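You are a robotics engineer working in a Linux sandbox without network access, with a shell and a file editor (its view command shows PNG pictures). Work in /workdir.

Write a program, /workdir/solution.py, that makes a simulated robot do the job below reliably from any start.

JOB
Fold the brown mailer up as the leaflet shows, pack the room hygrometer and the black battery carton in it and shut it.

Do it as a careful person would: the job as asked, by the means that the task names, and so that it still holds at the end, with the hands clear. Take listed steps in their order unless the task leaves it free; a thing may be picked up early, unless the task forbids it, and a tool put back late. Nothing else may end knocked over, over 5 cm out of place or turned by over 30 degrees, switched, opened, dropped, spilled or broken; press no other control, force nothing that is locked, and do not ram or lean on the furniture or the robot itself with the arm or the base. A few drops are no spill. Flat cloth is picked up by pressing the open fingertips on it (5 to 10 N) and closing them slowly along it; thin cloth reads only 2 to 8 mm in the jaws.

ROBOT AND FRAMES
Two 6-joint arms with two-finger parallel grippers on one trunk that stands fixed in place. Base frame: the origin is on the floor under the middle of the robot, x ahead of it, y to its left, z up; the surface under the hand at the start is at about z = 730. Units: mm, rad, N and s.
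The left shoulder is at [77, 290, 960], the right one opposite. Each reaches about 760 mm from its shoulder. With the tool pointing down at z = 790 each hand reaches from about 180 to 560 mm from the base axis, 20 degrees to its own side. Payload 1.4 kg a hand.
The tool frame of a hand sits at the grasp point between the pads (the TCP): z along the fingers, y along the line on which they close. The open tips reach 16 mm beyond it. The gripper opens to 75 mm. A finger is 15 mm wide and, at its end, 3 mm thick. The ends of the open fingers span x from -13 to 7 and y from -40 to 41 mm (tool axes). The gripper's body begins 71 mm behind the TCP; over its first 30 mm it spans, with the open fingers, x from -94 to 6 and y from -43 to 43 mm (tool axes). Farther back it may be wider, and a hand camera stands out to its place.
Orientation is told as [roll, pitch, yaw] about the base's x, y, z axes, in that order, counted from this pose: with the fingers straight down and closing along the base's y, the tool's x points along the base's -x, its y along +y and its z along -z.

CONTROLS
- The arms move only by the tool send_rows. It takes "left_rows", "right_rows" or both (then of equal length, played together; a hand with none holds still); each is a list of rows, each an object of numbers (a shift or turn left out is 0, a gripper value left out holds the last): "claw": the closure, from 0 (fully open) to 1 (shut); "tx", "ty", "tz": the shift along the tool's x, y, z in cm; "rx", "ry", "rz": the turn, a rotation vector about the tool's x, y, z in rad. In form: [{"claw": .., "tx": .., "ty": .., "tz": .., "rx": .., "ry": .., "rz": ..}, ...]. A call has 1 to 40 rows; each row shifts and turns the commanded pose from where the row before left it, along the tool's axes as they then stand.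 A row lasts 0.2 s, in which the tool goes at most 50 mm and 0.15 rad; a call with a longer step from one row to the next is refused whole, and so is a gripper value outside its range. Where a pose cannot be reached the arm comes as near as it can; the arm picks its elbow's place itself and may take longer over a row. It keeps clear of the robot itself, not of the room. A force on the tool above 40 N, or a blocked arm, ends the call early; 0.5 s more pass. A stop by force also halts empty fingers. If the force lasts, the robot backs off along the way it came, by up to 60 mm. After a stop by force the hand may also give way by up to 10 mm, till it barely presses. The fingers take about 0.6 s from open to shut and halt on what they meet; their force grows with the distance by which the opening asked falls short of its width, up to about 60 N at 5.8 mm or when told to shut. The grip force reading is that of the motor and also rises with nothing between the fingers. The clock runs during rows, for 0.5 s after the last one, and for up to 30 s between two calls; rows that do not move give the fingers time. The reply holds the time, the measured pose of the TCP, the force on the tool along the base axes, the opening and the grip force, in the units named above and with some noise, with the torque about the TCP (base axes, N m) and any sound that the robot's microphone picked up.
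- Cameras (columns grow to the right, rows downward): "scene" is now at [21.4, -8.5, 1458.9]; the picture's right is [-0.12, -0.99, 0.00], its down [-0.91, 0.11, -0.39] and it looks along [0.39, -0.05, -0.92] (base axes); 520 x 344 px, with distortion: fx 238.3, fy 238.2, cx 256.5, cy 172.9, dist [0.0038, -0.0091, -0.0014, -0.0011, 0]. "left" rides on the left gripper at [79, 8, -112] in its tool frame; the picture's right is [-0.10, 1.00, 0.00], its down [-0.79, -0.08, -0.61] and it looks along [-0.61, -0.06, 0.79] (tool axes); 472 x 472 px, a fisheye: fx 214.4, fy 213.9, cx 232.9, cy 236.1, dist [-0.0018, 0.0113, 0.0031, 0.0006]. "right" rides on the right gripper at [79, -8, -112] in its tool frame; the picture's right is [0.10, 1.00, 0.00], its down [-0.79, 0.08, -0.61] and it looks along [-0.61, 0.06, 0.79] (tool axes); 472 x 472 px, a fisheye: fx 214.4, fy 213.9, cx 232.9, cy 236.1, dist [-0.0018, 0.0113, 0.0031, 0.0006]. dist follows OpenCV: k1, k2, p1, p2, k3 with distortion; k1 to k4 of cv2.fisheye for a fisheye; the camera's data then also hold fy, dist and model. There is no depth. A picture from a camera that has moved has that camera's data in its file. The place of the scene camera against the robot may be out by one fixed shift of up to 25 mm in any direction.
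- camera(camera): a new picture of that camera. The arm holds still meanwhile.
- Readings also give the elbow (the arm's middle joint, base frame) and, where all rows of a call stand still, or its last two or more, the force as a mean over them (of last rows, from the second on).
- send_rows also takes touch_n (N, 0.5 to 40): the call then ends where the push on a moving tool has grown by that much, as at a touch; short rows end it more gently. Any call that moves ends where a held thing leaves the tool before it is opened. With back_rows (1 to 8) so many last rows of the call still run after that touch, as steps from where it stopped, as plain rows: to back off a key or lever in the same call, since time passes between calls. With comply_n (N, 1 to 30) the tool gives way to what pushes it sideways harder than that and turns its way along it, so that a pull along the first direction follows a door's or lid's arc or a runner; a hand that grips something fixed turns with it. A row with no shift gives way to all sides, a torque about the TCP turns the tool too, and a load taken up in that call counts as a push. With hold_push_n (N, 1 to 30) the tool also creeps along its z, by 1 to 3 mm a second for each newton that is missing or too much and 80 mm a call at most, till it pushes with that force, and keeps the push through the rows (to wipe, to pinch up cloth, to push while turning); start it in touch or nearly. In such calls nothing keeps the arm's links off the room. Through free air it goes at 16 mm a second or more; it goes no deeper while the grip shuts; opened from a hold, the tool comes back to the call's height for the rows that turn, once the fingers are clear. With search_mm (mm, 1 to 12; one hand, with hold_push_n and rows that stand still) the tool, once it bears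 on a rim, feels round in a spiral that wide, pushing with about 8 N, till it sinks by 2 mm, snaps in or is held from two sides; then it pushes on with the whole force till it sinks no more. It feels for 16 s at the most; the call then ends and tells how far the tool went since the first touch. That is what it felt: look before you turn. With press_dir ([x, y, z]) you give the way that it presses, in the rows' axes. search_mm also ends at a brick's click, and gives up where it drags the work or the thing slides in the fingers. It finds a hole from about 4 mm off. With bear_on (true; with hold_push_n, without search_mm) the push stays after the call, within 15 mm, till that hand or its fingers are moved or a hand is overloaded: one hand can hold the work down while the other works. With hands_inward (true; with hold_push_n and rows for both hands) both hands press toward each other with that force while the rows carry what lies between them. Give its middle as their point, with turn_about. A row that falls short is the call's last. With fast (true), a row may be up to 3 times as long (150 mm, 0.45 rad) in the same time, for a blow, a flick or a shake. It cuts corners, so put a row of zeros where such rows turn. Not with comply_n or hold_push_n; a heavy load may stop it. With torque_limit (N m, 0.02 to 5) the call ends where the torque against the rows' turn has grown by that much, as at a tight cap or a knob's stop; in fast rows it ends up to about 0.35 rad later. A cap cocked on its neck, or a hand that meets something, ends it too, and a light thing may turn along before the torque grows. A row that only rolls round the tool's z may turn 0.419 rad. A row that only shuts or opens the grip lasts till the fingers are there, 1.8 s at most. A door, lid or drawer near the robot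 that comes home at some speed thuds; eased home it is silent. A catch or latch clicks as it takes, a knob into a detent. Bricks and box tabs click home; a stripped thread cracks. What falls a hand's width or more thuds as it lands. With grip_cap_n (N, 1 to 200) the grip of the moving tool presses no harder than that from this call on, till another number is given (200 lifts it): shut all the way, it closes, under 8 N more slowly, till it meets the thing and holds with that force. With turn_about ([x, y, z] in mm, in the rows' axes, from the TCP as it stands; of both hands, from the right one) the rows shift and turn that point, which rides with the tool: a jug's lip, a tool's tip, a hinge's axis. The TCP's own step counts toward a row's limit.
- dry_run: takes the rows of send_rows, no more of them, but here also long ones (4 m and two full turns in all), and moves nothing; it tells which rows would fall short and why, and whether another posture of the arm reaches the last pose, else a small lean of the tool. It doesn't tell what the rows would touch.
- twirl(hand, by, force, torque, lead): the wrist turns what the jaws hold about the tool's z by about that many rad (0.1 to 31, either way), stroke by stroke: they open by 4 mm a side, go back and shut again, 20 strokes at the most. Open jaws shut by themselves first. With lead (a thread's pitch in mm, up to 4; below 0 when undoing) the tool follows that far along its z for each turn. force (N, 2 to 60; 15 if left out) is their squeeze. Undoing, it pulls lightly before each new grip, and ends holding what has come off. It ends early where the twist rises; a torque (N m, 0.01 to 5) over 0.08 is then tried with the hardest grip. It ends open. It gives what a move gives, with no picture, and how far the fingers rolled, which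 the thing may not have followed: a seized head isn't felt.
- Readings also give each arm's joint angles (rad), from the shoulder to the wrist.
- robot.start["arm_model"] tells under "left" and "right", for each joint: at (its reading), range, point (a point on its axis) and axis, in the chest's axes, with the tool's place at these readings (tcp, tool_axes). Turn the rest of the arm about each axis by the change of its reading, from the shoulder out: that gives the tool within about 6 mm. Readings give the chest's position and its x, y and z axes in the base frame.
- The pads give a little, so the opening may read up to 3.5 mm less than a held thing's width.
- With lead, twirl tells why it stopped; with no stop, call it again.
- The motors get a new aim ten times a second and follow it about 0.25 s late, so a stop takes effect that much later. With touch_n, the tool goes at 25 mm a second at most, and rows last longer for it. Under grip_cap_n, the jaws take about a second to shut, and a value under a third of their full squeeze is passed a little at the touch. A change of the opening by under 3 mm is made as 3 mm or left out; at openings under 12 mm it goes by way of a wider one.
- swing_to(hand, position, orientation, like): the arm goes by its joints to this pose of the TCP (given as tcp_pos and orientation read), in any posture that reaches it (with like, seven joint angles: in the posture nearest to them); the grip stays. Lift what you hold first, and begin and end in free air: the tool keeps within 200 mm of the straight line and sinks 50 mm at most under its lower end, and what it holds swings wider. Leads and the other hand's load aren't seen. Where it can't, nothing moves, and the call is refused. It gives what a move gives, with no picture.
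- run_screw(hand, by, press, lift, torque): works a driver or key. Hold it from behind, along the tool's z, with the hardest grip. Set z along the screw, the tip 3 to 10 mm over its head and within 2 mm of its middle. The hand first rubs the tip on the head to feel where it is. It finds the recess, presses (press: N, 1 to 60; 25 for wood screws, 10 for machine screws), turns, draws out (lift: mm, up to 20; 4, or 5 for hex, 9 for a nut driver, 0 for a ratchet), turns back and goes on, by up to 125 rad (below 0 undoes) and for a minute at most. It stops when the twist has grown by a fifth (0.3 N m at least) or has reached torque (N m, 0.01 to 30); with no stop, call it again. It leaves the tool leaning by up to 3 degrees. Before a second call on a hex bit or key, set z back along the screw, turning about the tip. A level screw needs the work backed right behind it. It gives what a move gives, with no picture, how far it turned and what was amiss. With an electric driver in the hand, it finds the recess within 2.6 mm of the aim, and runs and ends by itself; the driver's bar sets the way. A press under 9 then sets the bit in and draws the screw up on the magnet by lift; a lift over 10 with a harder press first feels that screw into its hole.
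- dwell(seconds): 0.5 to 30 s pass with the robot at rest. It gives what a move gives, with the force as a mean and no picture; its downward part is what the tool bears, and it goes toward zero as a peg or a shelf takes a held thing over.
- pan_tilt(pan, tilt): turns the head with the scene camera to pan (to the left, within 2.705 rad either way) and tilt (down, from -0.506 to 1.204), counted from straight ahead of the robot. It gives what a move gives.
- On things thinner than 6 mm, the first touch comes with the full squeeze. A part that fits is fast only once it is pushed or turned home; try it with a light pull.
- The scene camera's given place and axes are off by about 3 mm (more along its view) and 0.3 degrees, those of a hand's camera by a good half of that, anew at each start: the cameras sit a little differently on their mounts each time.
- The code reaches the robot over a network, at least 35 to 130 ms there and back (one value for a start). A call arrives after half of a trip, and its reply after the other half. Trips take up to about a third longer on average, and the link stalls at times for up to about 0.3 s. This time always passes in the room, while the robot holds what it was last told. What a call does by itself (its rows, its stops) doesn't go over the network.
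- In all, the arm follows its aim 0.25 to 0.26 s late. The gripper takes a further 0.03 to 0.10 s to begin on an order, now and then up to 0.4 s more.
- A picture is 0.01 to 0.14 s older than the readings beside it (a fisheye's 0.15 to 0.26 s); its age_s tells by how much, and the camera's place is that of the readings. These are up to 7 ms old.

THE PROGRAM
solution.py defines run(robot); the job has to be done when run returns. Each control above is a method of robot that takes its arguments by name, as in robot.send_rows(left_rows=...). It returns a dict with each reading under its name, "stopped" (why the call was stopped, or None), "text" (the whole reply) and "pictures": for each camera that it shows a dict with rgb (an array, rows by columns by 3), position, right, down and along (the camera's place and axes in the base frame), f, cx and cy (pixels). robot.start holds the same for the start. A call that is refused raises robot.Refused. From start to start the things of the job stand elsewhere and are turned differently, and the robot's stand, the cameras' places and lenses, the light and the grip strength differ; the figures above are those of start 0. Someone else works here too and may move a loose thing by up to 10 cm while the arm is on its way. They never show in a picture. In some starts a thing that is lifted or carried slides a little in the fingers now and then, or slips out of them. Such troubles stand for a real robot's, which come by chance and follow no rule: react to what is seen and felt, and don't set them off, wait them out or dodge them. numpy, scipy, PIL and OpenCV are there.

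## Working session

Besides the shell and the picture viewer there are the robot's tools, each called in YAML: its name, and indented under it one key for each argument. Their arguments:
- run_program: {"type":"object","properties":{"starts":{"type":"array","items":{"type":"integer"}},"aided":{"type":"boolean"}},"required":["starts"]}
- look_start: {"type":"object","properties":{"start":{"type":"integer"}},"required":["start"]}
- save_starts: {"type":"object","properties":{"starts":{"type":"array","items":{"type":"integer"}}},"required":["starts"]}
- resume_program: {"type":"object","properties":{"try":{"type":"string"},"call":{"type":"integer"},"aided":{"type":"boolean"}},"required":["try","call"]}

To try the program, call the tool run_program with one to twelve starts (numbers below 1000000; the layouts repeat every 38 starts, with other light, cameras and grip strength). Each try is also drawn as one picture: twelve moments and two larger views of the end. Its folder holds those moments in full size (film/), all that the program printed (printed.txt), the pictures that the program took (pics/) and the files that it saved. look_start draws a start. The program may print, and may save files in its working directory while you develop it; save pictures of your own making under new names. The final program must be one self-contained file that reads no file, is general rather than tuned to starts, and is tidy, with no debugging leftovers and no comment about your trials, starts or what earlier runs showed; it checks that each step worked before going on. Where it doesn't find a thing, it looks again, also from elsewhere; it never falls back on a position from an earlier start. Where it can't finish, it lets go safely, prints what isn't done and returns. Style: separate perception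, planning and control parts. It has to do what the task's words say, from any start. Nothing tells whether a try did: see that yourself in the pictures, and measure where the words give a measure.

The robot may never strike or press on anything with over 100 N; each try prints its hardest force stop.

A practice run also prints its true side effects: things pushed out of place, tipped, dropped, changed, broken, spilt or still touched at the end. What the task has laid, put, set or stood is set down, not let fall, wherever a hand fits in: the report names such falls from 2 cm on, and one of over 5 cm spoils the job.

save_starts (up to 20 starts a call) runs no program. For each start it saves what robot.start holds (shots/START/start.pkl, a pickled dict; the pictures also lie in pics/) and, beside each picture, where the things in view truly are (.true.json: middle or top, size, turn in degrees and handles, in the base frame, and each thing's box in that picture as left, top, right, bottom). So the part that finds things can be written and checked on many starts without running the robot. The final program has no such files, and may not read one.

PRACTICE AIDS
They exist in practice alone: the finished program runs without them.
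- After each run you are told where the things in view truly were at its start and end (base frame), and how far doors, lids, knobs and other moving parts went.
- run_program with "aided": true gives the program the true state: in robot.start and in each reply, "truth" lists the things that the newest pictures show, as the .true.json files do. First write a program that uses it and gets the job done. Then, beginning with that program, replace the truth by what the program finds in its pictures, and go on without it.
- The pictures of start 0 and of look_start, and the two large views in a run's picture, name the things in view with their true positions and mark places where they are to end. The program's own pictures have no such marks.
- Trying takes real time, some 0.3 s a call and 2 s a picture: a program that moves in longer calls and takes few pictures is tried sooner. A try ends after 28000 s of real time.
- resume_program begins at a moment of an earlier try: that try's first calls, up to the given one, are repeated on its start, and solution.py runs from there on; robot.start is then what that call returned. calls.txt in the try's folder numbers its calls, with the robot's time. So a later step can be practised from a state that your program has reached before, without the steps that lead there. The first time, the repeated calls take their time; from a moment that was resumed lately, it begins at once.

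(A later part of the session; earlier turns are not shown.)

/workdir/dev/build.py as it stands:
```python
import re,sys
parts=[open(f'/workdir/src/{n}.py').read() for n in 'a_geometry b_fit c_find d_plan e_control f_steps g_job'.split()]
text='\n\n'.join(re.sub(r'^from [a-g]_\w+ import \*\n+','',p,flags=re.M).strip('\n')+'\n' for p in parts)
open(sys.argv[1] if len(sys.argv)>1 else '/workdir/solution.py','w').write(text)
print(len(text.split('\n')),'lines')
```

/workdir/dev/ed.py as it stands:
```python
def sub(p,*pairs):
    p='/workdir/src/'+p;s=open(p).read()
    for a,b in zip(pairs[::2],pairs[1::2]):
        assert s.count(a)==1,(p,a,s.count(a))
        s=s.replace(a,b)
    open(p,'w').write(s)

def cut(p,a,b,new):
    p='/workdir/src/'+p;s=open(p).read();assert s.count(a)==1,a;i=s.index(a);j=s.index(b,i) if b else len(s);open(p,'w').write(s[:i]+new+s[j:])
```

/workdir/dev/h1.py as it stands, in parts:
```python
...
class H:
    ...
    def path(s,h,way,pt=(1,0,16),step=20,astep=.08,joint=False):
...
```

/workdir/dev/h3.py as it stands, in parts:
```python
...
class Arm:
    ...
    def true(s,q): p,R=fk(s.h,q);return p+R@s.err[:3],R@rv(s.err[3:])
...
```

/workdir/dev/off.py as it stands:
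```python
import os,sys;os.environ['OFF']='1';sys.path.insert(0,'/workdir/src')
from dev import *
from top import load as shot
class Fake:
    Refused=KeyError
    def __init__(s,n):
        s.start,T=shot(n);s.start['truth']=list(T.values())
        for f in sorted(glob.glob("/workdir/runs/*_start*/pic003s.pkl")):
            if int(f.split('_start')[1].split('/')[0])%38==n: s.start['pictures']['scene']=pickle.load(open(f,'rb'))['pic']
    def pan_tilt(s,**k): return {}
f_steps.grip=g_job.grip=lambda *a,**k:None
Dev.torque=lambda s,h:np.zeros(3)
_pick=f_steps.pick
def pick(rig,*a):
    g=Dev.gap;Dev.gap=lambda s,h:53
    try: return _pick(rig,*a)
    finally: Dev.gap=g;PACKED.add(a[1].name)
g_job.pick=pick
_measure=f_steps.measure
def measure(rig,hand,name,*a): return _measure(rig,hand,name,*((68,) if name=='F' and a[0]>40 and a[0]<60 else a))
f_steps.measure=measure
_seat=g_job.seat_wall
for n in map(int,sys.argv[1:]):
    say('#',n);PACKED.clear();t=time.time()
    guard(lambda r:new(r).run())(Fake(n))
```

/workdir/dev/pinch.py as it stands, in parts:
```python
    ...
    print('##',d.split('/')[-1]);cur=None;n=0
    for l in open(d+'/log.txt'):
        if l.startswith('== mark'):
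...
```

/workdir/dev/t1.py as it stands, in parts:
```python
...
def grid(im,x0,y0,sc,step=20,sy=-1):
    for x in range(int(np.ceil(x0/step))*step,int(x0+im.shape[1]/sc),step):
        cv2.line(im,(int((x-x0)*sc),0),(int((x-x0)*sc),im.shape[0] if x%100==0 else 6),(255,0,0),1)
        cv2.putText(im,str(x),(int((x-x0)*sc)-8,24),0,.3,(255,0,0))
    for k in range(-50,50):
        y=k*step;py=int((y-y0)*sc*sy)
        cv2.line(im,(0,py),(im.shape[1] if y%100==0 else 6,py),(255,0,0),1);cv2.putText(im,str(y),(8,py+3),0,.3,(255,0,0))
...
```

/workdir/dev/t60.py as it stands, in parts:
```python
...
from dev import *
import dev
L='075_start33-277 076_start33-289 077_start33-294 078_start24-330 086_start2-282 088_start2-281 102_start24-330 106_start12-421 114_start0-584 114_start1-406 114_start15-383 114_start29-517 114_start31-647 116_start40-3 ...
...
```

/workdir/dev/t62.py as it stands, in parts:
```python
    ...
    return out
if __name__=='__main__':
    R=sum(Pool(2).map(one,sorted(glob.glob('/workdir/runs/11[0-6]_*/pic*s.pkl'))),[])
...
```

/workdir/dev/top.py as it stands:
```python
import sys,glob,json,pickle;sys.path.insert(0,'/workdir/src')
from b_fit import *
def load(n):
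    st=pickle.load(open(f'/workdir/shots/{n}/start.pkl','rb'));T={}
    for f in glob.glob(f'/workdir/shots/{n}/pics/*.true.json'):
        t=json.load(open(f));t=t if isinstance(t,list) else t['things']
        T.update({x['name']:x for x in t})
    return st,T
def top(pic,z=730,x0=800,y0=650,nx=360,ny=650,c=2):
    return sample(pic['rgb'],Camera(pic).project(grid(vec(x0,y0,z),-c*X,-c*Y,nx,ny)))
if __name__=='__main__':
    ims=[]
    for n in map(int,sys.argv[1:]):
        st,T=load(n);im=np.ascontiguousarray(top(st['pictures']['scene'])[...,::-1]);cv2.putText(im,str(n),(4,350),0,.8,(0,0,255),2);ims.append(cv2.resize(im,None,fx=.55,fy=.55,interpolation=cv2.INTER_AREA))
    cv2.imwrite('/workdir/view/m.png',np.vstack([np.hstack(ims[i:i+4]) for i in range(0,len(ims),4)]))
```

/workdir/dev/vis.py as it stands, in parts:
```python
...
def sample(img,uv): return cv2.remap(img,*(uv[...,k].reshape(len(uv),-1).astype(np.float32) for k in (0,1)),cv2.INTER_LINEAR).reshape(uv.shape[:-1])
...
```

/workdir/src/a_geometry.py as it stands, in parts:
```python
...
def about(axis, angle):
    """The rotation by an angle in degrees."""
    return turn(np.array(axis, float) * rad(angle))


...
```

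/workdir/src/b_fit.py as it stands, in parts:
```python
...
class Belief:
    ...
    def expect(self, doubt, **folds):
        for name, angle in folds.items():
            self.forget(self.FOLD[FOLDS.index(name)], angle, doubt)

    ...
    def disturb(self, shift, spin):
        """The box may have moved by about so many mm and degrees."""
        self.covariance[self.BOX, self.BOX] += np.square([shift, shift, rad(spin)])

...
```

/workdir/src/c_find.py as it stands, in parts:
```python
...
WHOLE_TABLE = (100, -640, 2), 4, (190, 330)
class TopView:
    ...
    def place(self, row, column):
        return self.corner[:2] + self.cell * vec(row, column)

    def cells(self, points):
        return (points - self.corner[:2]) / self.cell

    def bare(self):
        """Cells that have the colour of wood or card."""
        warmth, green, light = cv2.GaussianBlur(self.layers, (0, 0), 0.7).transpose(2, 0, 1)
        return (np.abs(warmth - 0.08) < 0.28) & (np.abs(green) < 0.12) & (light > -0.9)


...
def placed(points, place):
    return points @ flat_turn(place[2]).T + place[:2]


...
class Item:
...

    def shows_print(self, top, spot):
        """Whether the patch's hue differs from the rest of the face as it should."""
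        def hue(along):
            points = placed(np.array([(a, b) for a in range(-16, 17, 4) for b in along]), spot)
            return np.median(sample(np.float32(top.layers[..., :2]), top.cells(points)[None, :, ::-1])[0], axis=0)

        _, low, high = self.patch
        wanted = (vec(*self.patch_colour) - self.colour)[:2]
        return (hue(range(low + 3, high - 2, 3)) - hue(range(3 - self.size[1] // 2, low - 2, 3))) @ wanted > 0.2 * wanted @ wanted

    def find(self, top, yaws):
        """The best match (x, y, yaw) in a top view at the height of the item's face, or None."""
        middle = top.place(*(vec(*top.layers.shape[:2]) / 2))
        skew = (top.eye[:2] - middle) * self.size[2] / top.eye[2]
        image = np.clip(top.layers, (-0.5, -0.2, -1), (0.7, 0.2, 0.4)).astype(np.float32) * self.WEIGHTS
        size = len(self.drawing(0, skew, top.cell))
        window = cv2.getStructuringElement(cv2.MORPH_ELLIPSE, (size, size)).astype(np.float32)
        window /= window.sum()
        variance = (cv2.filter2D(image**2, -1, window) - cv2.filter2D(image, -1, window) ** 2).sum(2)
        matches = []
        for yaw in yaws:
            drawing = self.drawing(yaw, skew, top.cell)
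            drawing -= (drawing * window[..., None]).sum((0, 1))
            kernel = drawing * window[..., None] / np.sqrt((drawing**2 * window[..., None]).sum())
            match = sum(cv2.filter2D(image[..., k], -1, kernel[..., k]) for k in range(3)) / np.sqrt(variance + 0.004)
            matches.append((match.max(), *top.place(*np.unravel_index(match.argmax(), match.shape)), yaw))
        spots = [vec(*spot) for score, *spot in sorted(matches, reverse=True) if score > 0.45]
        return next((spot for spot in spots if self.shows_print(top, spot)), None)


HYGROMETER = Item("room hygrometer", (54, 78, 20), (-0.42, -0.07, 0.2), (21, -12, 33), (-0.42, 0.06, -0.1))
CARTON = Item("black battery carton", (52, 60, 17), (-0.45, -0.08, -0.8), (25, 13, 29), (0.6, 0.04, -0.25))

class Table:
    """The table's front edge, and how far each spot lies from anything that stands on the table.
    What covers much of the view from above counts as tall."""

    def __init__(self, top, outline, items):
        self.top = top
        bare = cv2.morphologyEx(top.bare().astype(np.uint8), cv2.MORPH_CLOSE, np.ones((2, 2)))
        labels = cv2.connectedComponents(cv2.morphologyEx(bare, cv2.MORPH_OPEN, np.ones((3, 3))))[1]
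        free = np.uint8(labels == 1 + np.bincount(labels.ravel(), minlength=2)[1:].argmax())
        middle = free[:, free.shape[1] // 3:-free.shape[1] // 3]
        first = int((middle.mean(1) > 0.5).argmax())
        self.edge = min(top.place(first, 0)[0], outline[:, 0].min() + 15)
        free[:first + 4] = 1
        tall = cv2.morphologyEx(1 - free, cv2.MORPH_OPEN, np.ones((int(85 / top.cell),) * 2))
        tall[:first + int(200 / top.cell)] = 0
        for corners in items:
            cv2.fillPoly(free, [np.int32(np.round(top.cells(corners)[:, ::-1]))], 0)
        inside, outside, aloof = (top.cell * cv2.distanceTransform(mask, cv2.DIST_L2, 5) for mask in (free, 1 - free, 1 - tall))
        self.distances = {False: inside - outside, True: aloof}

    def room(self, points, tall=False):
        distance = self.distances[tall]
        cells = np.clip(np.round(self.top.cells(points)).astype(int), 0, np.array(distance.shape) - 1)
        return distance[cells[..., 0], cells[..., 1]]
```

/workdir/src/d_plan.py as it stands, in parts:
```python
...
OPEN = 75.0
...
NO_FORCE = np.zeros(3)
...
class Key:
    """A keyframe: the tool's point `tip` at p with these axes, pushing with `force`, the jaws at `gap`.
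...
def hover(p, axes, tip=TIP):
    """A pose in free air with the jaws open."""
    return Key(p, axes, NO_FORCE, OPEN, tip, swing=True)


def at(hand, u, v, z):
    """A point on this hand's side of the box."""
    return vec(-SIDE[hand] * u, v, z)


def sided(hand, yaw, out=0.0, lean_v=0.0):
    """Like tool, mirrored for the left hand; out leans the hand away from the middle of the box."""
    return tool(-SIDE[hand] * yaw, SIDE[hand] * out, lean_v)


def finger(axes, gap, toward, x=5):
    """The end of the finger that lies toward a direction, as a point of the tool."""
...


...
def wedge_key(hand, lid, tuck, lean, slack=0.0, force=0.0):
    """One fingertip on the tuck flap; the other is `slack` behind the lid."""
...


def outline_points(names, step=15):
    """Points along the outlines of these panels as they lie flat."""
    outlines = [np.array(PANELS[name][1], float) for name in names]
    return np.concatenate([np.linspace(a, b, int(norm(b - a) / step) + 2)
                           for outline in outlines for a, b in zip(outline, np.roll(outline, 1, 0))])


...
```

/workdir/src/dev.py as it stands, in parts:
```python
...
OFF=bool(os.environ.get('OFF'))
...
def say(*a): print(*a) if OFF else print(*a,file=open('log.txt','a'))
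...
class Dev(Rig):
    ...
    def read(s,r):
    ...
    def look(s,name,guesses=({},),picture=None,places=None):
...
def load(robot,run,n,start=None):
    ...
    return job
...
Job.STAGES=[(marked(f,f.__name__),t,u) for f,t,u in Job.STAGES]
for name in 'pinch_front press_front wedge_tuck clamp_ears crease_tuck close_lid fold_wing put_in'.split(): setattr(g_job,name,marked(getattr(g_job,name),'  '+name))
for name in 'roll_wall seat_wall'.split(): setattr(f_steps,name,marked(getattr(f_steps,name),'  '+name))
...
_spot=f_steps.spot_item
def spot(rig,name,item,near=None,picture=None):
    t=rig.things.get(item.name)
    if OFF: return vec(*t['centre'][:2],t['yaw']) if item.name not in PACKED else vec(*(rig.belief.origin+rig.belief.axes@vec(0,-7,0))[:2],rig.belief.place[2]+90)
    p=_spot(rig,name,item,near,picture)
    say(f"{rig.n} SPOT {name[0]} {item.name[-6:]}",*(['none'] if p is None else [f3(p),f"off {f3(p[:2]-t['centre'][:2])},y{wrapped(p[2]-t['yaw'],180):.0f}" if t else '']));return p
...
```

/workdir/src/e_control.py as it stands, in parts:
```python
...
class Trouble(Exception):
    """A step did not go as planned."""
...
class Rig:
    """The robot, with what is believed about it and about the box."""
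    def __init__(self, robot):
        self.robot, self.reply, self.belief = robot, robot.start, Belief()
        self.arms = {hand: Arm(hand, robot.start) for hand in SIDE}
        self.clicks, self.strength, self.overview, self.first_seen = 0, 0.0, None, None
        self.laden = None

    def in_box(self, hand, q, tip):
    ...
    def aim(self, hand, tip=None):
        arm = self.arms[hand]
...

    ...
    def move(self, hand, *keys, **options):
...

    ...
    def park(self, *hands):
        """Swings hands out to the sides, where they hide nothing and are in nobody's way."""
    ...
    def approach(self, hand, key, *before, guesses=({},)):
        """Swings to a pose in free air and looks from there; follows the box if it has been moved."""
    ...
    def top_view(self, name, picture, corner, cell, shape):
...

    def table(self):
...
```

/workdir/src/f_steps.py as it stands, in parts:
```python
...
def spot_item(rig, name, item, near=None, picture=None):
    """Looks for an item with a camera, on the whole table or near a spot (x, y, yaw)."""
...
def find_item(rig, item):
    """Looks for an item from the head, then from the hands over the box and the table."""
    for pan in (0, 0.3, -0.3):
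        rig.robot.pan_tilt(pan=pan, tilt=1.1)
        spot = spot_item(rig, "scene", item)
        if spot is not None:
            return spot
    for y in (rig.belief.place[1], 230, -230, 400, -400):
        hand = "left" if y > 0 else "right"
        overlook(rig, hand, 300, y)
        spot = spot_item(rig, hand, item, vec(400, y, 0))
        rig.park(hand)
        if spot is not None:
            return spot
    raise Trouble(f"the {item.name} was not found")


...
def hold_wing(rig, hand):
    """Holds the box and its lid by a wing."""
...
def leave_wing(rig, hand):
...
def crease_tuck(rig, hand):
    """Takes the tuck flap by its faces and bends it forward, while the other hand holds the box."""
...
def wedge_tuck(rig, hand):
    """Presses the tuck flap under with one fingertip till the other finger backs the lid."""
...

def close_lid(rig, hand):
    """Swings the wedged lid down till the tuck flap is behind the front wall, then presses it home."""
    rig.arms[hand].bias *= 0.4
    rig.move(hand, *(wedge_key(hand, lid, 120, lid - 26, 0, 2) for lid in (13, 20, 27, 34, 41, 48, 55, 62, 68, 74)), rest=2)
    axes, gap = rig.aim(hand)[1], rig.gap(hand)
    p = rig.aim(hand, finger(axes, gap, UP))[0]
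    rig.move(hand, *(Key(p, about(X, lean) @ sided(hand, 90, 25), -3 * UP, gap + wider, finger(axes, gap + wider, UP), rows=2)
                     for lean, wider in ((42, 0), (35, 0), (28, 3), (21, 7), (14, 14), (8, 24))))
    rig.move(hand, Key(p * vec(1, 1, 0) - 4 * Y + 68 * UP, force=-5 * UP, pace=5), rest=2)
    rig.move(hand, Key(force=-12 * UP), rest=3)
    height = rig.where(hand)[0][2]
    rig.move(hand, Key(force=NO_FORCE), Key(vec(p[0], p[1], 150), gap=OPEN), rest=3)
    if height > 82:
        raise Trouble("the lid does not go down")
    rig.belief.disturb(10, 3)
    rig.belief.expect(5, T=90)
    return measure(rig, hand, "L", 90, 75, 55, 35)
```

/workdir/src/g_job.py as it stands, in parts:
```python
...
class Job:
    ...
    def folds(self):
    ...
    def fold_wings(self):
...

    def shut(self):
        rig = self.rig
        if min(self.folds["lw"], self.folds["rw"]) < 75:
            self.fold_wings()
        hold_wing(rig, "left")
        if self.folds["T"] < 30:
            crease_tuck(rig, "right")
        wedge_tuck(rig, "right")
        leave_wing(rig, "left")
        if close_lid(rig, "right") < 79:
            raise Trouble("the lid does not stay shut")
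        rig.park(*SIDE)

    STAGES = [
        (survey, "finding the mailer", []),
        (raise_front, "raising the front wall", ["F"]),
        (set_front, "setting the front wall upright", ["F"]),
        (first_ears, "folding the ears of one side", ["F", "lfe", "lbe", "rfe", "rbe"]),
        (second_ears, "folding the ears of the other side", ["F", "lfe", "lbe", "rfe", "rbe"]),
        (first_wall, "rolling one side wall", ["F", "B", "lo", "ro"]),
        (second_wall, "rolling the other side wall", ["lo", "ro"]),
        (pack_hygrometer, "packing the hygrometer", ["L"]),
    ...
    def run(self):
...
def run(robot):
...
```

View /tmp/a.png

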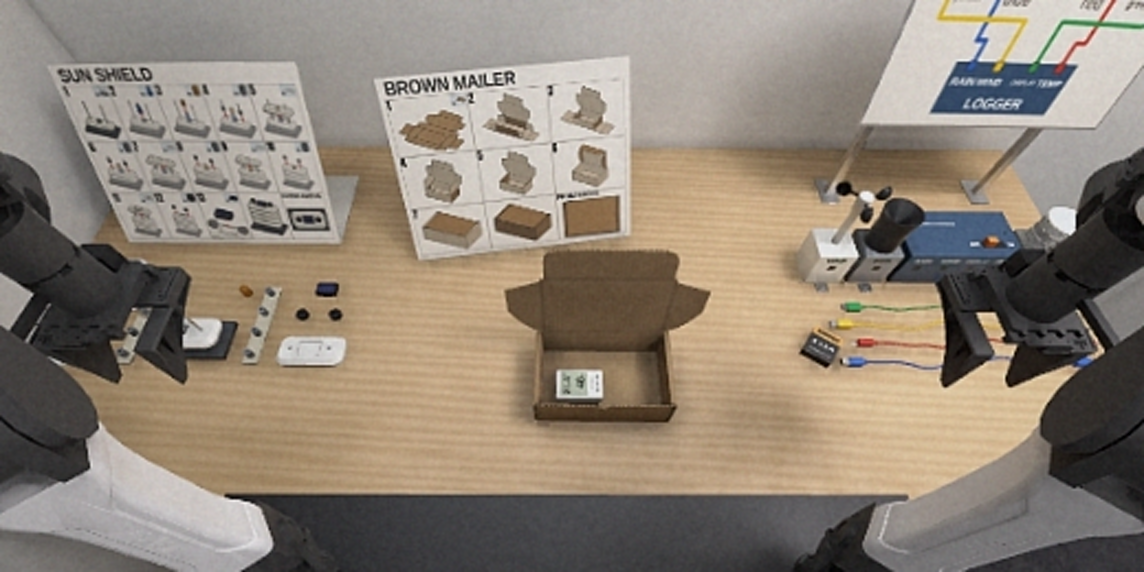

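```bash
cd /workdir; cp -r src src_bak_0100; python3 - <<'E'
import sys;sys.path.insert(0,'/workdir/dev')
from ed import sub,cut
print(open('dev/ed.py').read())
E
grep -n "first_seen\|spot_item\|find_item" src/*.py dev/off.py dev/build.py | cut -c1-170
```

```text
def sub(p,*pairs):
    p='/workdir/src/'+p;s=open(p).read()
    for a,b in zip(pairs[::2],pairs[1::2]):
        assert s.count(a)==1,(p,a,s.count(a))
        s=s.replace(a,b)
    open(p,'w').write(s)

def cut(p,a,b,new):
    p='/workdir/src/'+p;s=open(p).read();assert s.count(a)==1,a;i=s.index(a);j=s.index(b,i) if b else len(s);open(p,'w').write(s[:i]+new+s[j:])

src/dev.py:147:    if not hasattr(job.rig,'first_seen'): job.rig.first_seen=placed(BLANK,job.rig.first_place),[]
src/dev.py:159:_spot=f_steps.spot_item
src/dev.py:165:f_steps.spot_item=g_job.spot_item=spot
src/e_control.py:63:        self.clicks, self.strength, self.overview, self.first_seen = 0, 0.0, None, None
src/e_control.py:282:        return Table(self.top_view("scene", self.overview, *WHOLE_TABLE), *self.first_seen)
src/f_steps.py:448:def spot_item(rig, name, item, near=None, picture=None):
src/f_steps.py:460:def find_item(rig, item):
src/f_steps.py:464:        spot = spot_item(rig, "scene", item)
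src/f_steps.py:470:        spot = spot_item(rig, hand, item, vec(400, y, 0))
src/f_steps.py:492:        seen = spot_item(rig, hand, item, spot)
src/g_job.py:51:                spots = {item: spot_item(rig, "scene", item, picture=rig.overview) for item in (HYGROMETER, CARTON)}
src/g_job.py:52:                rig.first_seen = placed(BLANK, rig.belief.place), [item.corners(spot) for item, spot in spots.items() if spot is not None]
src/g_job.py:131:            spot = find_item(rig, item)
```

```bash
cd /workdir; python3 - <<'E'
import sys;sys.path.insert(0,'/workdir/dev')
from ed import sub,cut
cut('c_find.py','    def shows_print(self, top, spot):','        middle = top.place(*(vec(*top.layers','''    def shows_print(self, top, spot):
        """Whether the patch's hue differs from the table's and from the rest of the face as it should."""
        def hue(along):
            points = placed(np.array([[(a, b) for a in range(-16, 17, 4) for b in along]]), spot)
            return np.median(top.at(points)[0, :, :2], axis=0)

        _, low, high = self.patch
        patch, rest = hue(range(low + 3, high - 2, 3)), hue(range(3 - self.size[1] // 2, low - 2, 3))
        own, contrast = vec(*self.patch_colour[:2]), (vec(*self.patch_colour) - self.colour)[:2]
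        return patch @ own > 0.12 * own @ own and (patch - rest) @ contrast > 0.2 * contrast @ contrast

    def find(self, top, yaws, likely):
        """The best match (x, y, yaw) in a top view at the height of the item's face, or None.
        Far from all the likely places a match has to be better."""
        places = grid(top.corner, top.cell * X, top.cell * Y, *top.layers.shape[:2])[..., :2]
        handicap = 0.15 * np.all([norm(places - place[:2], axis=2) > 150 for place in likely], axis=0)
''')
sub('c_find.py','/ np.sqrt(variance + 0.004)\n','/ np.sqrt(variance + 0.004)\n            match -= handicap\n',
'''    def bare(self):''','''    def at(self, points):
        return sample(np.float32(self.layers), self.cells(points)[..., ::-1])

    def bare(self):''',
'''class Table:''','''def slit_shows(top, place, hand):
    """Seen from this hand's side, a shut lid leaves a dark slit beside the far wall; one that stands up hides it."""
    light = top.at(placed(grid(vec(50 * SIDE[hand], -55), vec(0, 5), vec(SIDE[hand], 0), 20, 72), place))[..., 2]
    return np.percentile(np.median(light[:, :20], axis=1) - light[:, 28:].min(1), 25) > 0.3


class Table:''')
sub('e_control.py','        self.laden = None\n','        self.laden, self.last_seen = None, {}\n')
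cut('f_steps.py','def spot_item(','    for y in (rig.belief.place[1], 230','''def spot_item(rig, name, item, *likely, picture=None):
    """Looks for an item: with the scene camera on the whole table, with a hand's around a likely place."""
    height, picture = item.size[2], picture or rig.picture(name)
    if name in SIDE:
        top = rig.top_view(name, picture, (*(likely[0][:2] - 150), height), 2, (150, 150))
    else:
        top = rig.top_view(name, picture, (*WHOLE_TABLE[0][:2], height), *WHOLE_TABLE[1:])
    spot = item.find(top, range(-180, 180, 10), likely)
    spot = spot if spot is None else item.find(top, spot[2] + np.arange(-8, 9, 2), [spot])
    if spot is not None:
        rig.last_seen[item.name] = spot
    return spot


def find_item(rig, item):
    """Looks for an item from the head, then from the hands over the box and the table."""
    for pan in (0, 0.3, -0.3):
        rig.robot.pan_tilt(pan=pan, tilt=1.1)
        spot = spot_item(rig, "scene", item, rig.belief.place, rig.last_seen.get(item.name, rig.belief.place))
        if spot is not None:
            return spot
''')
cut('f_steps.py','def close_lid(',None,'''def swing_lid(rig, hand):
    """Swings the wedged lid down till the tuck flap is behind the front wall, then rolls the hand up onto it."""
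    rig.arms[hand].bias *= 0.4
    rig.move(hand, *(wedge_key(hand, lid, 120, lid - 26, 0, 2) for lid in (13, 20, 27, 34, 41, 48, 55, 62, 68, 74)), rest=2)
    axes, gap = rig.aim(hand)[1], rig.gap(hand)
    p = rig.aim(hand, finger(axes, gap, UP))[0]
    rig.move(hand, *(Key(p, about(X, lean) @ sided(hand, 90, 25), -3 * UP, gap + wider, finger(axes, gap + wider, UP), rows=2)
                     for lean, wider in ((42, 0), (35, 0), (28, 3), (21, 7), (14, 14), (8, 24))))
    rig.belief.expect(5, L=78, T=100)


def press_lid(rig, hand, force):
    """Presses the lid home with the fingertip that is over it. Returns whether it is then seen to be shut."""
    p = rig.aim(hand)[0] * vec(1, 1, 0)
    rig.move(hand, Key(p - 4 * Y + 68 * UP, force=-5 * UP, pace=5), rest=2)
    rig.move(hand, Key(force=-force * UP), rest=3)
    rig.move(hand, Key(force=NO_FORCE), Key(p + 150 * UP, gap=OPEN), rest=3)
    picture = rig.picture(hand)
    rig.belief.disturb(6, 3)
    rig.belief.expect(2, L=90, T=90)
    rig.look(hand, picture=picture)
    return slit_shows(rig.top_view(hand, picture, (*(rig.belief.place[:2] - 160), WALL + 2), 2, (160, 160)), rig.belief.place, hand)
''')
cut('g_job.py','    def shut(self):','    STAGES = [','''    def tuck_in(self):
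        rig = self.rig
        if min(self.folds["lw"], self.folds["rw"]) < 75:
            self.fold_wings()
        hold_wing(rig, "left")
        if self.folds["T"] < 30:
            crease_tuck(rig, "right")
        wedge_tuck(rig, "right")
        leave_wing(rig, "left")
        swing_lid(rig, "right")

    def shut(self):
        rig = self.rig
        if self.folds["L"] < 62:
            self.tuck_in()
        else:
            rig.approach("right", over_lid("right"))
        if not any(press_lid(rig, "right", force) for force in (12, 18)):
            raise Trouble("the lid does not stay shut")
        rig.park(*SIDE)

''')
sub('d_plan.py','def outline_points(','''def over_lid(hand):
    """One fingertip high over the nearly shut lid."""
    axes = about(X, 8) @ sided(hand, 90, 25)
    return hover(vec(0, -22, 150), axes, finger(axes, OPEN, UP))


def outline_points(''')
sub('dev.py','crease_tuck close_lid','crease_tuck swing_lid','''def spot(rig,name,item,near=None,picture=None):''','def spot(rig,name,item,*near,picture=None):','p=_spot(rig,name,item,near,picture)','p=_spot(rig,name,item,*near,picture=picture)',
"    if not hasattr(job.rig,'first_seen')","    if not hasattr(job.rig,'last_seen'): job.rig.last_seen={}\n    if not hasattr(job.rig,'first_seen')",
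"def spot(rig","_slit=f_steps.slit_shows\ndef slit(*a):\n    r=OFF or _slit(*a);say('   slit',r);return r\nf_steps.slit_shows=slit\ndef spot(rig")
E
cat > dev/t64.py <<'E'
import sys,pickle,cv2,glob,re,numpy as np
sys.path.insert(0,'/workdir/src')
from dev import *
import dev,c_find
from multiprocessing import Pool
def one(run):
    cv2.setNumThreads(1);last={};o=run[14:]+':'
    log=open(run+'/log.txt').read()
    for n,cam,what in re.findall(r'^(\d+) SPOT (.) (\w+)',log,re.M):
        d=pickle.load(open(f'{run}/pic{int(n):03d}{cam}.pkl','rb'));item=HYGROMETER if what=='ometer' else CARTON
        rig=Rig.__new__(Rig);rig.belief,rig.arms,rig.reply,rig.last_seen=d['belief'],d['arms'],d['reply'],last
        t=d['things'][item.name];true=vec(*t['centre'][:2],t['yaw'])
        likely=[] if int(n)<10 else [rig.belief.place,last.get(item.name,rig.belief.place)] if cam=='s' else [last[item.name]]
        p=dev._spot(rig,d['name'],item,*likely,picture=d['pic'])
        o+=f' {cam}{what[0]}'+('None' if p is None else f'{norm((p-true)[:2]):.0f}')
        if cam=='s' and int(n)>10 and norm((true-rig.belief.place)[:2])>150:
            top=rig.top_view('scene',d['pic'],(*(rig.belief.place[:2]-100),item.size[2]),4,(50,50))
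            if item.find(top,range(-180,180,10),[rig.belief.place]) is not None: o+='(FALSE IN BOX)'
    return o
if __name__=='__main__':
    print('\n'.join(Pool(2).map(one,sorted(glob.glob('/workdir/runs/11[46]_*')))))
E
python3 dev/t64.py; sed -i 's/^    pts=grid(vec(-125.*/    print(l,d["ang"]["L"],c_find.slit_shows(top,rig.belief.place,"right"));continue/; s/^import dev$/import dev,c_find/' dev/t60.py; python3 dev/t60.py 2>&1 | head -21 | tr '\n' ';'
```

```text
114_start0: so17 sc16 so5 lo4 lo3 so5 sc6 rc1 rc2 sc2
114_start1: so17 sc18 so7 lo2 lo4 so2 sc4 rc5 rc5 sc5
114_start15: so16 sc5 so7 lo4 lo5 lo5 so8 sc4 rc4 rc4 sc5
114_start21: so7 sc23
114_start29: so14 sc7 so2 lo4 lo6 so3 sc6 rc10 rc6 sc2
114_start31: so5 sc14 so9 lo4 lo4 so4 sc4 rc3 rc3 sc9
116_start40: so25 sc15 so9 lo3 lo1 so8 sc1 rc3 rc5 sc9 rc2 rc5 sc3
116_start41: so5 sc9 so4 lo3 lo5 so2 sc6 rc5 rc5 sc6 rc6 rc6 sc5
116_start42: so15 sc12 so3 lo0 lo2 so5 sc6 rc4 rc4 sc3
116_start44: so12 sc15 so3 lo3 lo4 so4 sc6 rc4 rc5 rc4 sc7
116_start45: so9 sc13 so4 lo4 lo4 so6 sc2 rc2 rc3 sc4 rcNone rc3 sc1
116_start46: so15 sc11 so2 lo2 lo2 so6 sc4 rc6 rc6 sc1
116_start47: so10 sc22 so3 lo1 lo3 so4 sc9 rc9 rc8 sc6 sc6 lcNone sc3 sc3
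116_start48: so21 sc23 so2 lo2 lo2 so9 sc8 rc6 rc4 sc3
116_start49: so16 sc17 so4 lo6 lo4 so4 sc9 rc4 rc6 sc6
116_start59: so15 sc14 so7 lo3 lo4 so9 sc6 rc4 rc6 sc5 sc3 sc3 sc4
075_start33-277 46.5 False;076_start33-289 47.7 False;077_start33-294 78.7 False;078_start24-330 54.5 False;086_start2-282 50.6 False;088_start2-281 90.8 True;102_start24-330 91.2 True;106_start12-421 90.8 True;114_start0-584 91.0 True;114_start1-406 91.1 True;114_start15-383 91.0 True;114_start29-517 91.0 True;114_start31-647 91.0 True;116_start40-382 90.8 True;116_start41-382 91.0 True;116_start42-379 91.0 True;116_start44-337 91.1 True;116_start45-375 90.8 True;116_start46-357 91.0 True;116_start48-369 91.1 True;116_start49-375 90.8 True;
```

```bash
cd /workdir; grep -n 'SPOT' runs/116_start45/log.txt | tail -7; python3 - <<'E'
import sys,pickle,cv2,numpy as np,re
sys.path.insert(0,'src')
from dev import *
n=re.findall(r'^(\d+) SPOT r',open('runs/116_start45/log.txt').read(),re.M)[2]
d=pickle.load(open(f'runs/116_start45/pic{n}r.pkl','rb'));rig=Rig.__new__(Rig);rig.belief,rig.arms,rig.reply=d['belief'],d['arms'],d['reply']
t=d['things'][CARTON.name];true=vec(*t['centre'][:2],t['yaw']);print(true)
top=rig.top_view('right',d['pic'],(*(true[:2]-150),17),2,(150,150))
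np.set_printoptions(precision=2)
print(top.at(placed(np.array([[(0,21),(0,-10),(0,60),(60,0),(-60,0)]]),true)),top.at(placed(np.array([[(0,-21)]]),true)))
im=np.hstack([np.uint8(np.clip(128+150*top.layers[...,k],0,255)) for k in range(3)])
cv2.imwrite('/tmp/a.png',np.hstack([d['pic']['rgb'][...,::-1],cv2.resize(np.dstack([im]*3),(944,472))]))
E
```

```text
298:262 SPOT s carton 328,-232,-100 off -2,1,y2
301:265 SPOT r carton 328,-232,-104 off -2,1,y-2
304:268 SPOT r carton 258,-204,-102 off -2,2,y-2
321:284 SPOT s carton 264,-204,-100 off 4,2,y0
324:287 SPOT r carton 256,-206,-100 off -4,0,y0
327:290 SPOT r carton 258,-204,-102 off -2,2,y-2
341:304 SPOT s carton 356,16,-88 off 1,1,y1
[ 260. -206. -100.]
[[[-0.2  -0.05 -0.07]
  [-0.41 -0.05 -1.11]
  [ 0.01  0.    0.02]
  [-0.03 -0.    0.02]
  [ 0.05  0.01 -0.32]]] [[[-0.38 -0.05 -0.67]]]
```

View /tmp/a.png

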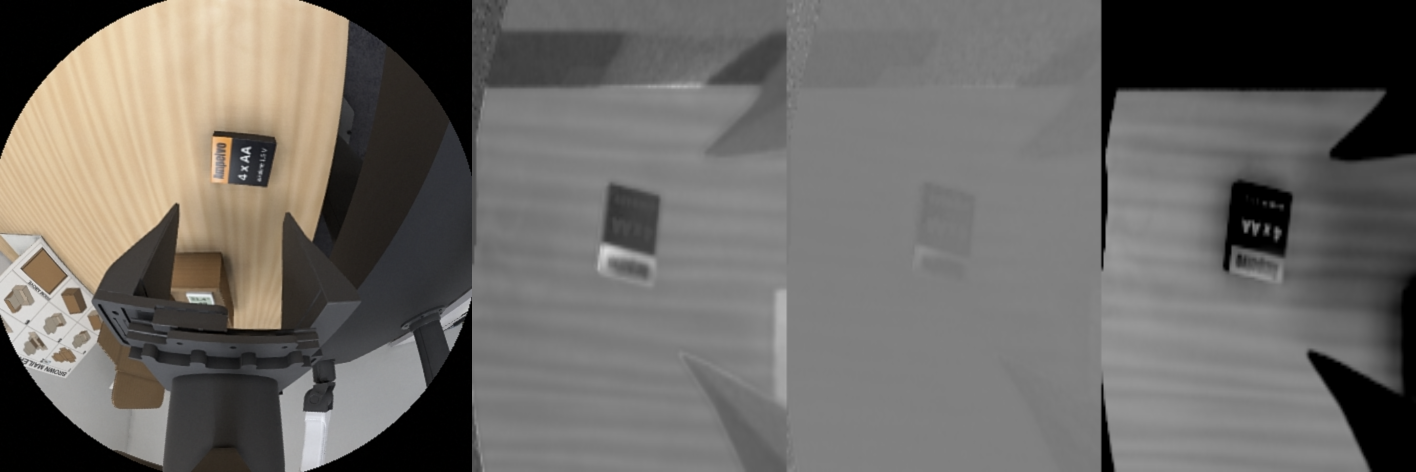

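```bash
cd /workdir; cat > dev/t65.py <<'E'
import sys,pickle,cv2,glob,re,numpy as np
sys.path.insert(0,'/workdir/src')
from dev import *
import dev,c_find
np.set_printoptions(precision=2)
from multiprocessing import Pool
def one(run):
    cv2.setNumThreads(1);out=[]
    log=open(run+'/log.txt').read()
    for n,cam,what,p,off in re.findall(r'^(\d+) SPOT (.) (\w+) (\S+) off (\S+)',log,re.M):
        d=pickle.load(open(f'{run}/pic{int(n):03d}{cam}.pkl','rb'));item=HYGROMETER if what=='ometer' else CARTON
        rig=Rig.__new__(Rig);rig.belief,rig.arms,rig.reply=d['belief'],d['arms'],d['reply']
        spot=vec(*p.split(','));good=norm(vec(*off.split(',')[:2]))<35
        top=rig.top_view(d['name'],d['pic'],(*(spot[:2]-150),item.size[2]),2,(150,150)) if cam!='s' else rig.top_view('scene',d['pic'],(*WHOLE_TABLE[0][:2],item.size[2]),*WHOLE_TABLE[1:])
        _,low,high=item.patch;own=vec(*item.patch_colour[:2]);r=[]
        for A,B in ((range(-16,17,4),range(low+3,high-2,3)),(range(-20,21,2),range(low+2,high-1,2))):
            h=top.at(placed(np.array([[(a,b) for a in A for b in B]]),spot))[0,:,:2]@own/(own@own)
            r+=[np.median(h),h.mean(),np.percentile(h,70)]
        out.append((what,cam=='s',good,r))
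    return out
if __name__=='__main__':
    R=sum(Pool(2).map(one,sorted(glob.glob('/workdir/runs/11[46]_*')+glob.glob('/workdir/runs/10[0-9]_*'))),[])
    for w in ('ometer','carton'):
        for s in (True,False):
            for g in (True,False):
                A=np.array([r[3] for r in R if r[:3]==(w,s,g)])
                if len(A): print(w,'scene' if s else 'hand',g,len(A),np.percentile(A,[0,5,50] if g else [100],axis=0).round(2).tolist())
E
python3 dev/t65.py
```

```text
ometer scene True 52 [[0.76, 0.74, 0.76, 0.75, 0.71, 0.76], [0.78, 0.76, 0.79, 0.77, 0.73, 0.79], [0.82, 0.81, 0.82, 0.81, 0.8, 0.82]]
ometer hand True 33 [[0.72, 0.72, 0.73, 0.73, 0.72, 0.73], [0.74, 0.73, 0.76, 0.74, 0.74, 0.76], [0.79, 0.79, 0.8, 0.79, 0.79, 0.8]]
carton scene True 53 [[0.18, 0.2, 0.22, 0.18, 0.19, 0.24], [0.28, 0.3, 0.35, 0.29, 0.29, 0.36], [0.53, 0.52, 0.58, 0.49, 0.5, 0.57]]
carton scene False 8 [[0.09, 0.07, 0.09, 0.08, 0.07, 0.09]]
carton hand True 39 [[-0.18, -0.02, 0.25, -0.13, 0.03, 0.29], [0.17, 0.18, 0.31, 0.23, 0.28, 0.44], [0.66, 0.59, 0.78, 0.71, 0.64, 0.86]]
carton hand False 1 [[1.36, 1.25, 1.59, 1.22, 1.11, 1.48]]
```

```bash
cd /workdir; python3 - <<'E'
import sys;sys.path.insert(0,'/workdir/dev')
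from ed import sub,cut
cut('c_find.py','        def hue(along):','    def find(self, top, yaws, likely):','''        def hues(along):
            return top.at(placed(np.array([[(a, b) for a in range(-20, 21, 2) for b in along]]), spot))[0, :, :2]

        def share(seen, wanted):
            return np.percentile(seen @ wanted[:2], 70) / (wanted[:2] @ wanted[:2])

        (_, low, high), colour = self.patch, vec(*self.patch_colour)
        patch, rest = hues(range(low + 2, high - 1, 2)), np.median(hues(range(3 - self.size[1] // 2, low - 2, 3)), axis=0)
        return share(patch, colour) > 0.15 and share(patch - rest, colour - self.colour) > 0.25

''')
E
python3 dev/t64.py; PC=8 CL=4 python3 dev/off.py 33 | tail -12
```

```text
114_start0: so17 sc16 so5 lo4 lo3 so5 sc6 rc1 rc2 sc2
114_start1: so17 sc18 so7 lo2 lo4 so2 sc4 rc5 rc5 sc5
114_start15: so16 sc5 so7 lo4 lo5 lo5 so8 sc4 rc4 rc4 sc5
114_start21: so7 sc23
114_start29: so14 sc7 so2 lo4 lo6 so3 sc6 rc10 rc6 sc2
114_start31: so5 sc14 so9 lo4 lo4 so4 sc4 rc3 rc3 sc9
116_start40: so25 sc15 so9 lo3 lo1 so8 sc1 rc3 rc5 sc9 rc2 rc5 sc3
116_start41: so5 sc9 so4 lo3 lo5 so2 sc6 rc5 rc5 sc6 rc6 rc6 sc5
116_start42: so15 sc12 so3 lo0 lo2 so5 sc6 rc4 rc4 sc3
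116_start44: so12 sc15 so3 lo3 lo4 so4 sc6 rc4 rc5 rc4 sc7
116_start45: so9 sc13 so4 lo4 lo4 so6 sc2 rc2 rc3 sc4 rc4 rc3 sc1
116_start46: so15 sc11 so2 lo2 lo2 so6 sc4 rc6 rc6 sc1
116_start47: so10 sc22 so3 lo1 lo3 so4 sc9 rc9 rc8 sc6 sc6 lcNone sc3 sc3
116_start48: so21 sc23 so2 lo2 lo2 so9 sc8 rc6 rc4 sc3
116_start49: so16 sc17 so4 lo6 lo4 so4 sc9 rc4 rc6 sc6
116_start59: so15 sc14 so7 lo3 lo4 so9 sc6 rc4 rc6 sc5 sc3 sc3 sc4
# 33
carry:132 PANEL -1 body L -84,22,14
hold_wing:577 clear 34,173,1 -97,-5,134
wedge_tuck:623 PANEL 7 body T 0,31,175
wedge_tuck:625 PANEL 7 body T 0,31,175
leave_wing:587 clear 32,48,1 -247,-3,135
   slit True
!! The mailer is folded, packed and shut. 
END 256 lt=0 lo=0 li=0 rfe=-0 lbe=0 ro=0 F=0 rt=0 lfe=-0 ri=0 rbe=0 lw=0
```

```bash
cd /workdir; cp dev/full.py solution.py; cat solution.py
```

```text
import sys; sys.path.insert(0,'/workdir/src')
from dev import *
@guard
def run(robot):
    new(robot).run()
```

run_program:
  starts: [50,51,52,54,55,56,57,58,60,61,62,63]
  aided: true

```text
start 50: the program ran to its end; ended at 754 s after 378 calls; force stops 0; side effects: none; picture: runs/117_start50/film.png
truly, at the start (base frame, mm): brown mailer middle [281.0, -85.0, 731.0], turned -64.0 degrees; room hygrometer middle [260.0, 321.0, 740.0], turned 28.0 degrees; brown mailer inside top [284.0, -84.0, 733.0], turned -64.0 degrees; black battery carton middle [302.0, -367.0, 738.0], turned 179.0 degrees; shield roof middle [395.0, 448.0, 738.0], turned -90.0 degrees; spacer middle [384.0, 550.0, 743.0], turned -90.0 degrees; spacer middle [428.0, 550.0, 743.0], turned -90.0 degrees; thumb nut middle [468.0, 480.0, 737.0], turned -90.0 degrees; thumb nut middle [468.0, 420.0, 737.0], turned -90.0 degrees; right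 peg strip middle [450.0, 550.0, 736.0], turned -90.0 degrees; spacer middle [472.0, 550.0, 743.0], turned -90.0 degrees; brown mailer right outer wall middle [343.0, -211.0, 731.0], turned to 0.0 degrees (shut 90.0, open 0.0); solar cell middle [528.0, 450.0, 735.0], turned -90.0 degrees; spacer middle [516.0, 550.0, 743.0], turned -90.0 degrees; brown mailer right front ear middle [254.0, -249.0, 731.0], turned to -0.0 degrees (shut 90.0, open 0.0); brown mailer right wall top middle [359.0, -242.0, 731.0], turned to 0.0 degrees (shut 90.0, open 0.0)
truly, at the end (base frame, mm): brown mailer middle [384.0, 19.0, 731.0], turned -92.0 degrees; black battery carton middle [372.0, -29.0, 741.0], turned 177.0 degrees; blue plug middle [374.0, -500.0, 736.0], turned 0.0 degrees; spacer middle [384.0, 550.0, 743.0], turned -90.0 degrees; shield roof middle [395.0, 448.0, 738.0], turned -90.0 degrees; red plug middle [413.0, -528.0, 736.0], turned 0.0 degrees; spacer middle [428.0, 550.0, 743.0], turned -90.0 degrees; yellow plug middle [452.0, -500.0, 736.0], turned 0.0 degrees; thumb nut middle [468.0, 480.0, 737.0], turned -90.0 degrees; right peg strip middle [450.0, 550.0, 736.0], turned -90.0 degrees; thumb nut middle [468.0, 420.0, 737.0], turned -90.0 degrees; spacer middle [472.0, 550.0, 743.0], turned -90.0 degrees; green plug middle [491.0, -530.0, 735.0], turned 0.0 degrees; shield base middle [415.0, 660.0, 787.0], turned -90.0 degrees; spacer middle [516.0, 550.0, 743.0], turned -90.0 degrees; solar cell middle [528.0, 450.0, 735.0], turned -90.0 degrees
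truly, parts that move: brown mailer right outer wall turns from 90 (shut) to 0 (open) degrees: 0 at the start, -0.4 to 90.4 on the way, 89.6 at the end; brown mailer right front ear turns from 90 (shut) to 0 (open) degrees: -0 at the start, -9.6 to 170.5 on the way, 89.6 at the end; brown mailer right wall top turns from 90 (shut) to 0 (open) degrees: 0 at the start, 0 to 99.7 on the way, 80.2 at the end; brown mailer right inner wall turns from 90 (shut) to 0 (open) degrees: 0 at the start, 0 to 107.6 on the way, 99.1 at the end; brown mailer right back ear turns from 90 (shut) to 0 (open) degrees: 0 at the start, 0 to 168.9 on the way, 89.6 at the end; brown mailer left back ear turns from 90 (shut) to 0 (open) degrees: 0 at the start, 0 to 166.4 on the way, 89.6 at the end; brown mailer left inner wall turns from 90 (shut) to 0 (open) degrees: 0 at the start, 0 to 105.9 on the way, 97.9 at the end; brown mailer left wall top turns from 90 (shut) to 0 (open) degrees: 0 at the start, -0.2 to 98.9 on the way, 81.3 at the end

start 51: the program ran to its end; ended at 721 s after 368 calls; force stops 0; side effects: none; picture: runs/117_start51/film.png
truly, at the start (base frame, mm): brown mailer middle [353.0, 7.0, 731.0], turned -79.0 degrees; room hygrometer middle [344.0, 325.0, 740.0], turned 10.0 degrees; brown mailer inside top [357.0, 8.0, 733.0], turned -79.0 degrees; black battery carton middle [357.0, -284.0, 738.0], turned 66.0 degrees; brown mailer right outer wall middle [381.0, -130.0, 731.0], turned to 0.0 degrees (shut 90.0, open 0.0); brown mailer right wall top middle [388.0, -165.0, 731.0], turned to 0.0 degrees (shut 90.0, open 0.0); brown mailer right inner wall middle [394.0, -198.0, 731.0], turned to 0.0 degrees (shut 90.0, open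 0.0); brown mailer right front ear middle [285.0, -145.0, 731.0], turned to -0.0 degrees (shut 90.0, open 0.0); brown mailer right back ear middle [474.0, -106.0, 731.0], turned to 0.0 degrees (shut 90.0, open 0.0); brown mailer left outer wall middle [325.0, 144.0, 731.0], turned to 0.0 degrees (shut 90.0, open 0.0); brown mailer left wall top middle [318.0, 178.0, 731.0], turned to 0.0 degrees (shut 90.0, open 0.0); brown mailer left front ear middle [231.0, 120.0, 731.0], turned to -0.0 degrees (shut 90.0, open 0.0); brown mailer left inner wall middle [311.0, 212.0, 731.0], turned to 0.0 degrees (shut 90.0, open 0.0); brown mailer front wall middle [257.0, -13.0, 731.0], turned to 0.0 degrees (shut 90.0, open 0.0); brown mailer left back ear middle [421.0, 158.0, 731.0], turned to 0.0 degrees (shut 90.0, open 0.0); brown mailer back wall middle [449.0, 26.0, 731.0], turned to -0.0 degrees (shut 90.0, open 0.0)
truly, at the end (base frame, mm): brown mailer middle [370.0, 17.0, 731.0], turned -97.0 degrees; black battery carton middle [352.0, -31.0, 741.0], turned 171.0 degrees; blue plug middle [424.0, -450.0, 736.0], turned 0.0 degrees; shield roof middle [445.0, 498.0, 738.0], turned -90.0 degrees; spacer middle [434.0, 600.0, 743.0], turned -90.0 degrees; red plug middle [463.0, -478.0, 736.0], turned 0.0 degrees; spacer middle [478.0, 600.0, 743.0], turned -90.0 degrees; yellow plug middle [502.0, -450.0, 736.0], turned 0.0 degrees; thumb nut middle [518.0, 470.0, 737.0], turned -90.0 degrees; thumb nut middle [518.0, 530.0, 737.0], turned -90.0 degrees; right peg strip middle [500.0, 600.0, 736.0], turned -90.0 degrees; spacer middle [522.0, 600.0, 743.0], turned -90.0 degrees; green plug middle [541.0, -480.0, 735.0], turned 0.0 degrees; shield base middle [465.0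, 710.0, 787.0], turned -90.0 degrees; solar cell middle [578.0, 500.0, 735.0], turned -90.0 degrees; spacer middle [566.0, 600.0, 743.0], turned -90.0 degrees
truly, parts that move: brown mailer right outer wall turns from 90 (shut) to 0 (open) degrees: 0 at the start, -0.2 to 90.4 on the way, 89.6 at the end; brown mailer right wall top turns from 90 (shut) to 0 (open) degrees: 0 at the start, 0 to 99.1 on the way, 80.7 at the end; brown mailer right inner wall turns from 90 (shut) to 0 (open) degrees: 0 at the start, 0 to 110.6 on the way, 98.6 at the end; brown mailer right front ear turns from 90 (shut) to 0 (open) degrees: -0 at the start, -25.8 to 168.8 on the way, 89.6 at the end; brown mailer right back ear turns from 90 (shut) to 0 (open) degrees: 0 at the start, 0 to 170.2 on the way, 89.6 at the end; brown mailer left outer wall turns from 90 (shut) to 0 (open) degrees: 0 at the start, 0 to 90.4 on the way, 89.6 at the end; brown mailer left wall top turns from 90 (shut) to 0 (open) degrees: 0 at the start, 0 to 98.6 on the way, 81.5 at the end; brown mailer left front ear turns from 90 (shut) to 0 (open) degrees: -0 at the start, -25.8 to 165.6 on the way, 89.6 at the end

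start 52: the program ran to its end; ended at 737 s after 386 calls; force stops 0; side effects: none; picture: runs/117_start52/film.png
truly, at the start (base frame, mm): brown mailer middle [406.0, 105.0, 731.0], turned -116.0 degrees; room hygrometer middle [423.0, 446.0, 740.0], turned 10.0 degrees; brown mailer inside top [410.0, 103.0, 733.0], turned -116.0 degrees; black battery carton middle [456.0, -260.0, 738.0], turned 38.0 degrees; blue plug middle [524.0, -400.0, 736.0], turned 0.0 degrees; red plug middle [563.0, -428.0, 736.0], turned 0.0 degrees; brown mailer front wall middle [318.0, 147.0, 731.0], turned to 0.0 degrees (shut 90.0, open 0.0); yellow plug middle [602.0, -400.0, 736.0], turned 0.0 degrees; brown mailer left front ear middle [378.0, 268.0, 731.0], turned to -0.0 degrees (shut 90.0, open 0.0); brown mailer right front ear middle [260.0, 26.0, 731.0], turned to -0.0 degrees (shut 90.0, open 0.0); green plug middle [641.0, -430.0, 735.0], turned 0.0 degrees; brown mailer left outer wall middle [467.0, 231.0, 731.0], turned to 0.0 degrees (shut 90.0, open 0.0); brown mailer left wall top middle [482.0, 262.0, 731.0], turned to 0.0 degrees (shut 90.0, open 0.0); brown mailer right outer wall middle [345.0, -21.0, 731.0], turned to 0.0 degrees (shut 90.0, open 0.0); brown mailer left inner wall middle [497.0, 293.0, 731.0], turned to 0.0 degrees (shut 90.0, open 0.0); brown mailer right wall top middle [330.0, -53.0, 731.0], turned to 0.0 degrees (shut 90.0, open 0.0)
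truly, at the end (base frame, mm): brown mailer middle [378.0, 60.0, 731.0], turned -93.0 degrees; black battery carton middle [362.0, 12.0, 741.0], turned 178.0 degrees; blue plug middle [524.0, -400.0, 736.0], turned 0.0 degrees; shield roof middle [545.0, 548.0, 738.0], turned -90.0 degrees; brown mailer left wall top middle [383.0, 166.0, 795.0], turned to 81.9 degrees (shut 90.0, open 0.0); red plug middle [563.0, -428.0, 736.0], turned 0.0 degrees; brown mailer left front ear middle [346.0, 167.0, 762.0], turned to 89.6 degrees (shut 90.0, open 0.0); spacer middle [534.0, 650.0, 743.0], turned -90.0 degrees; brown mailer left outer wall middle [383.0, 169.0, 763.0], turned to 89.6 degrees (shut 90.0, open 0.0); brown mailer left inner wall middle [383.0, 162.0, 764.0], turned to 97.4 degrees (shut 90.0, open 0.0); brown mailer left lid wing middle [382.0, 157.0, 769.0], turned to 90.4 degrees (shut 90.0, open 0.0); yellow plug middle [602.0, -400.0, 736.0], turned 0.0 degrees; spacer middle [578.0, 650.0, 743.0], turned -90.0 degrees; thumb nut middle [618.0, 520.0, 737.0], turned -90.0 degrees; thumb nut middle [618.0, 580.0, 737.0], turned -90.0 degrees; right peg strip middle [600.0, 650.0, 736.0], turned -90.0 degrees
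truly, parts that move: brown mailer front wall turns from 90 (shut) to 0 (open) degrees: 0 at the start, 0 to 146.3 on the way, 89.2 at the end; brown mailer left front ear turns from 90 (shut) to 0 (open) degrees: -0 at the start, -21.8 to 171.2 on the way, 89.6 at the end; brown mailer right front ear turns from 90 (shut) to 0 (open) degrees: -0 at the start, -21.8 to 168.5 on the way, 89.6 at the end; brown mailer left outer wall turns from 90 (shut) to 0 (open) degrees: 0 at the start, 0 to 90.4 on the way, 89.6 at the end; brown mailer left wall top turns from 90 (shut) to 0 (open) degrees: 0 at the start, 0 to 98.8 on the way, 81.9 at the end; brown mailer right outer wall turns from 90 (shut) to 0 (open) degrees: 0 at the start, -0.2 to 90.4 on the way, 89.6 at the end; brown mailer left inner wall turns from 90 (shut) to 0 (open) degrees: 0 at the start, 0 to 107.5 on the way, 97.4 at the end; brown mailer right wall top turns from 90 (shut) to 0 (open) degrees: 0 at the start, -0.1 to 98.8 on the way, 80.2 at the end

start 54: the program ran to its end; ended at 874 s after 533 calls; force stops 6, the hardest at 81 N; side effects: none; picture: runs/117_start54/film.png
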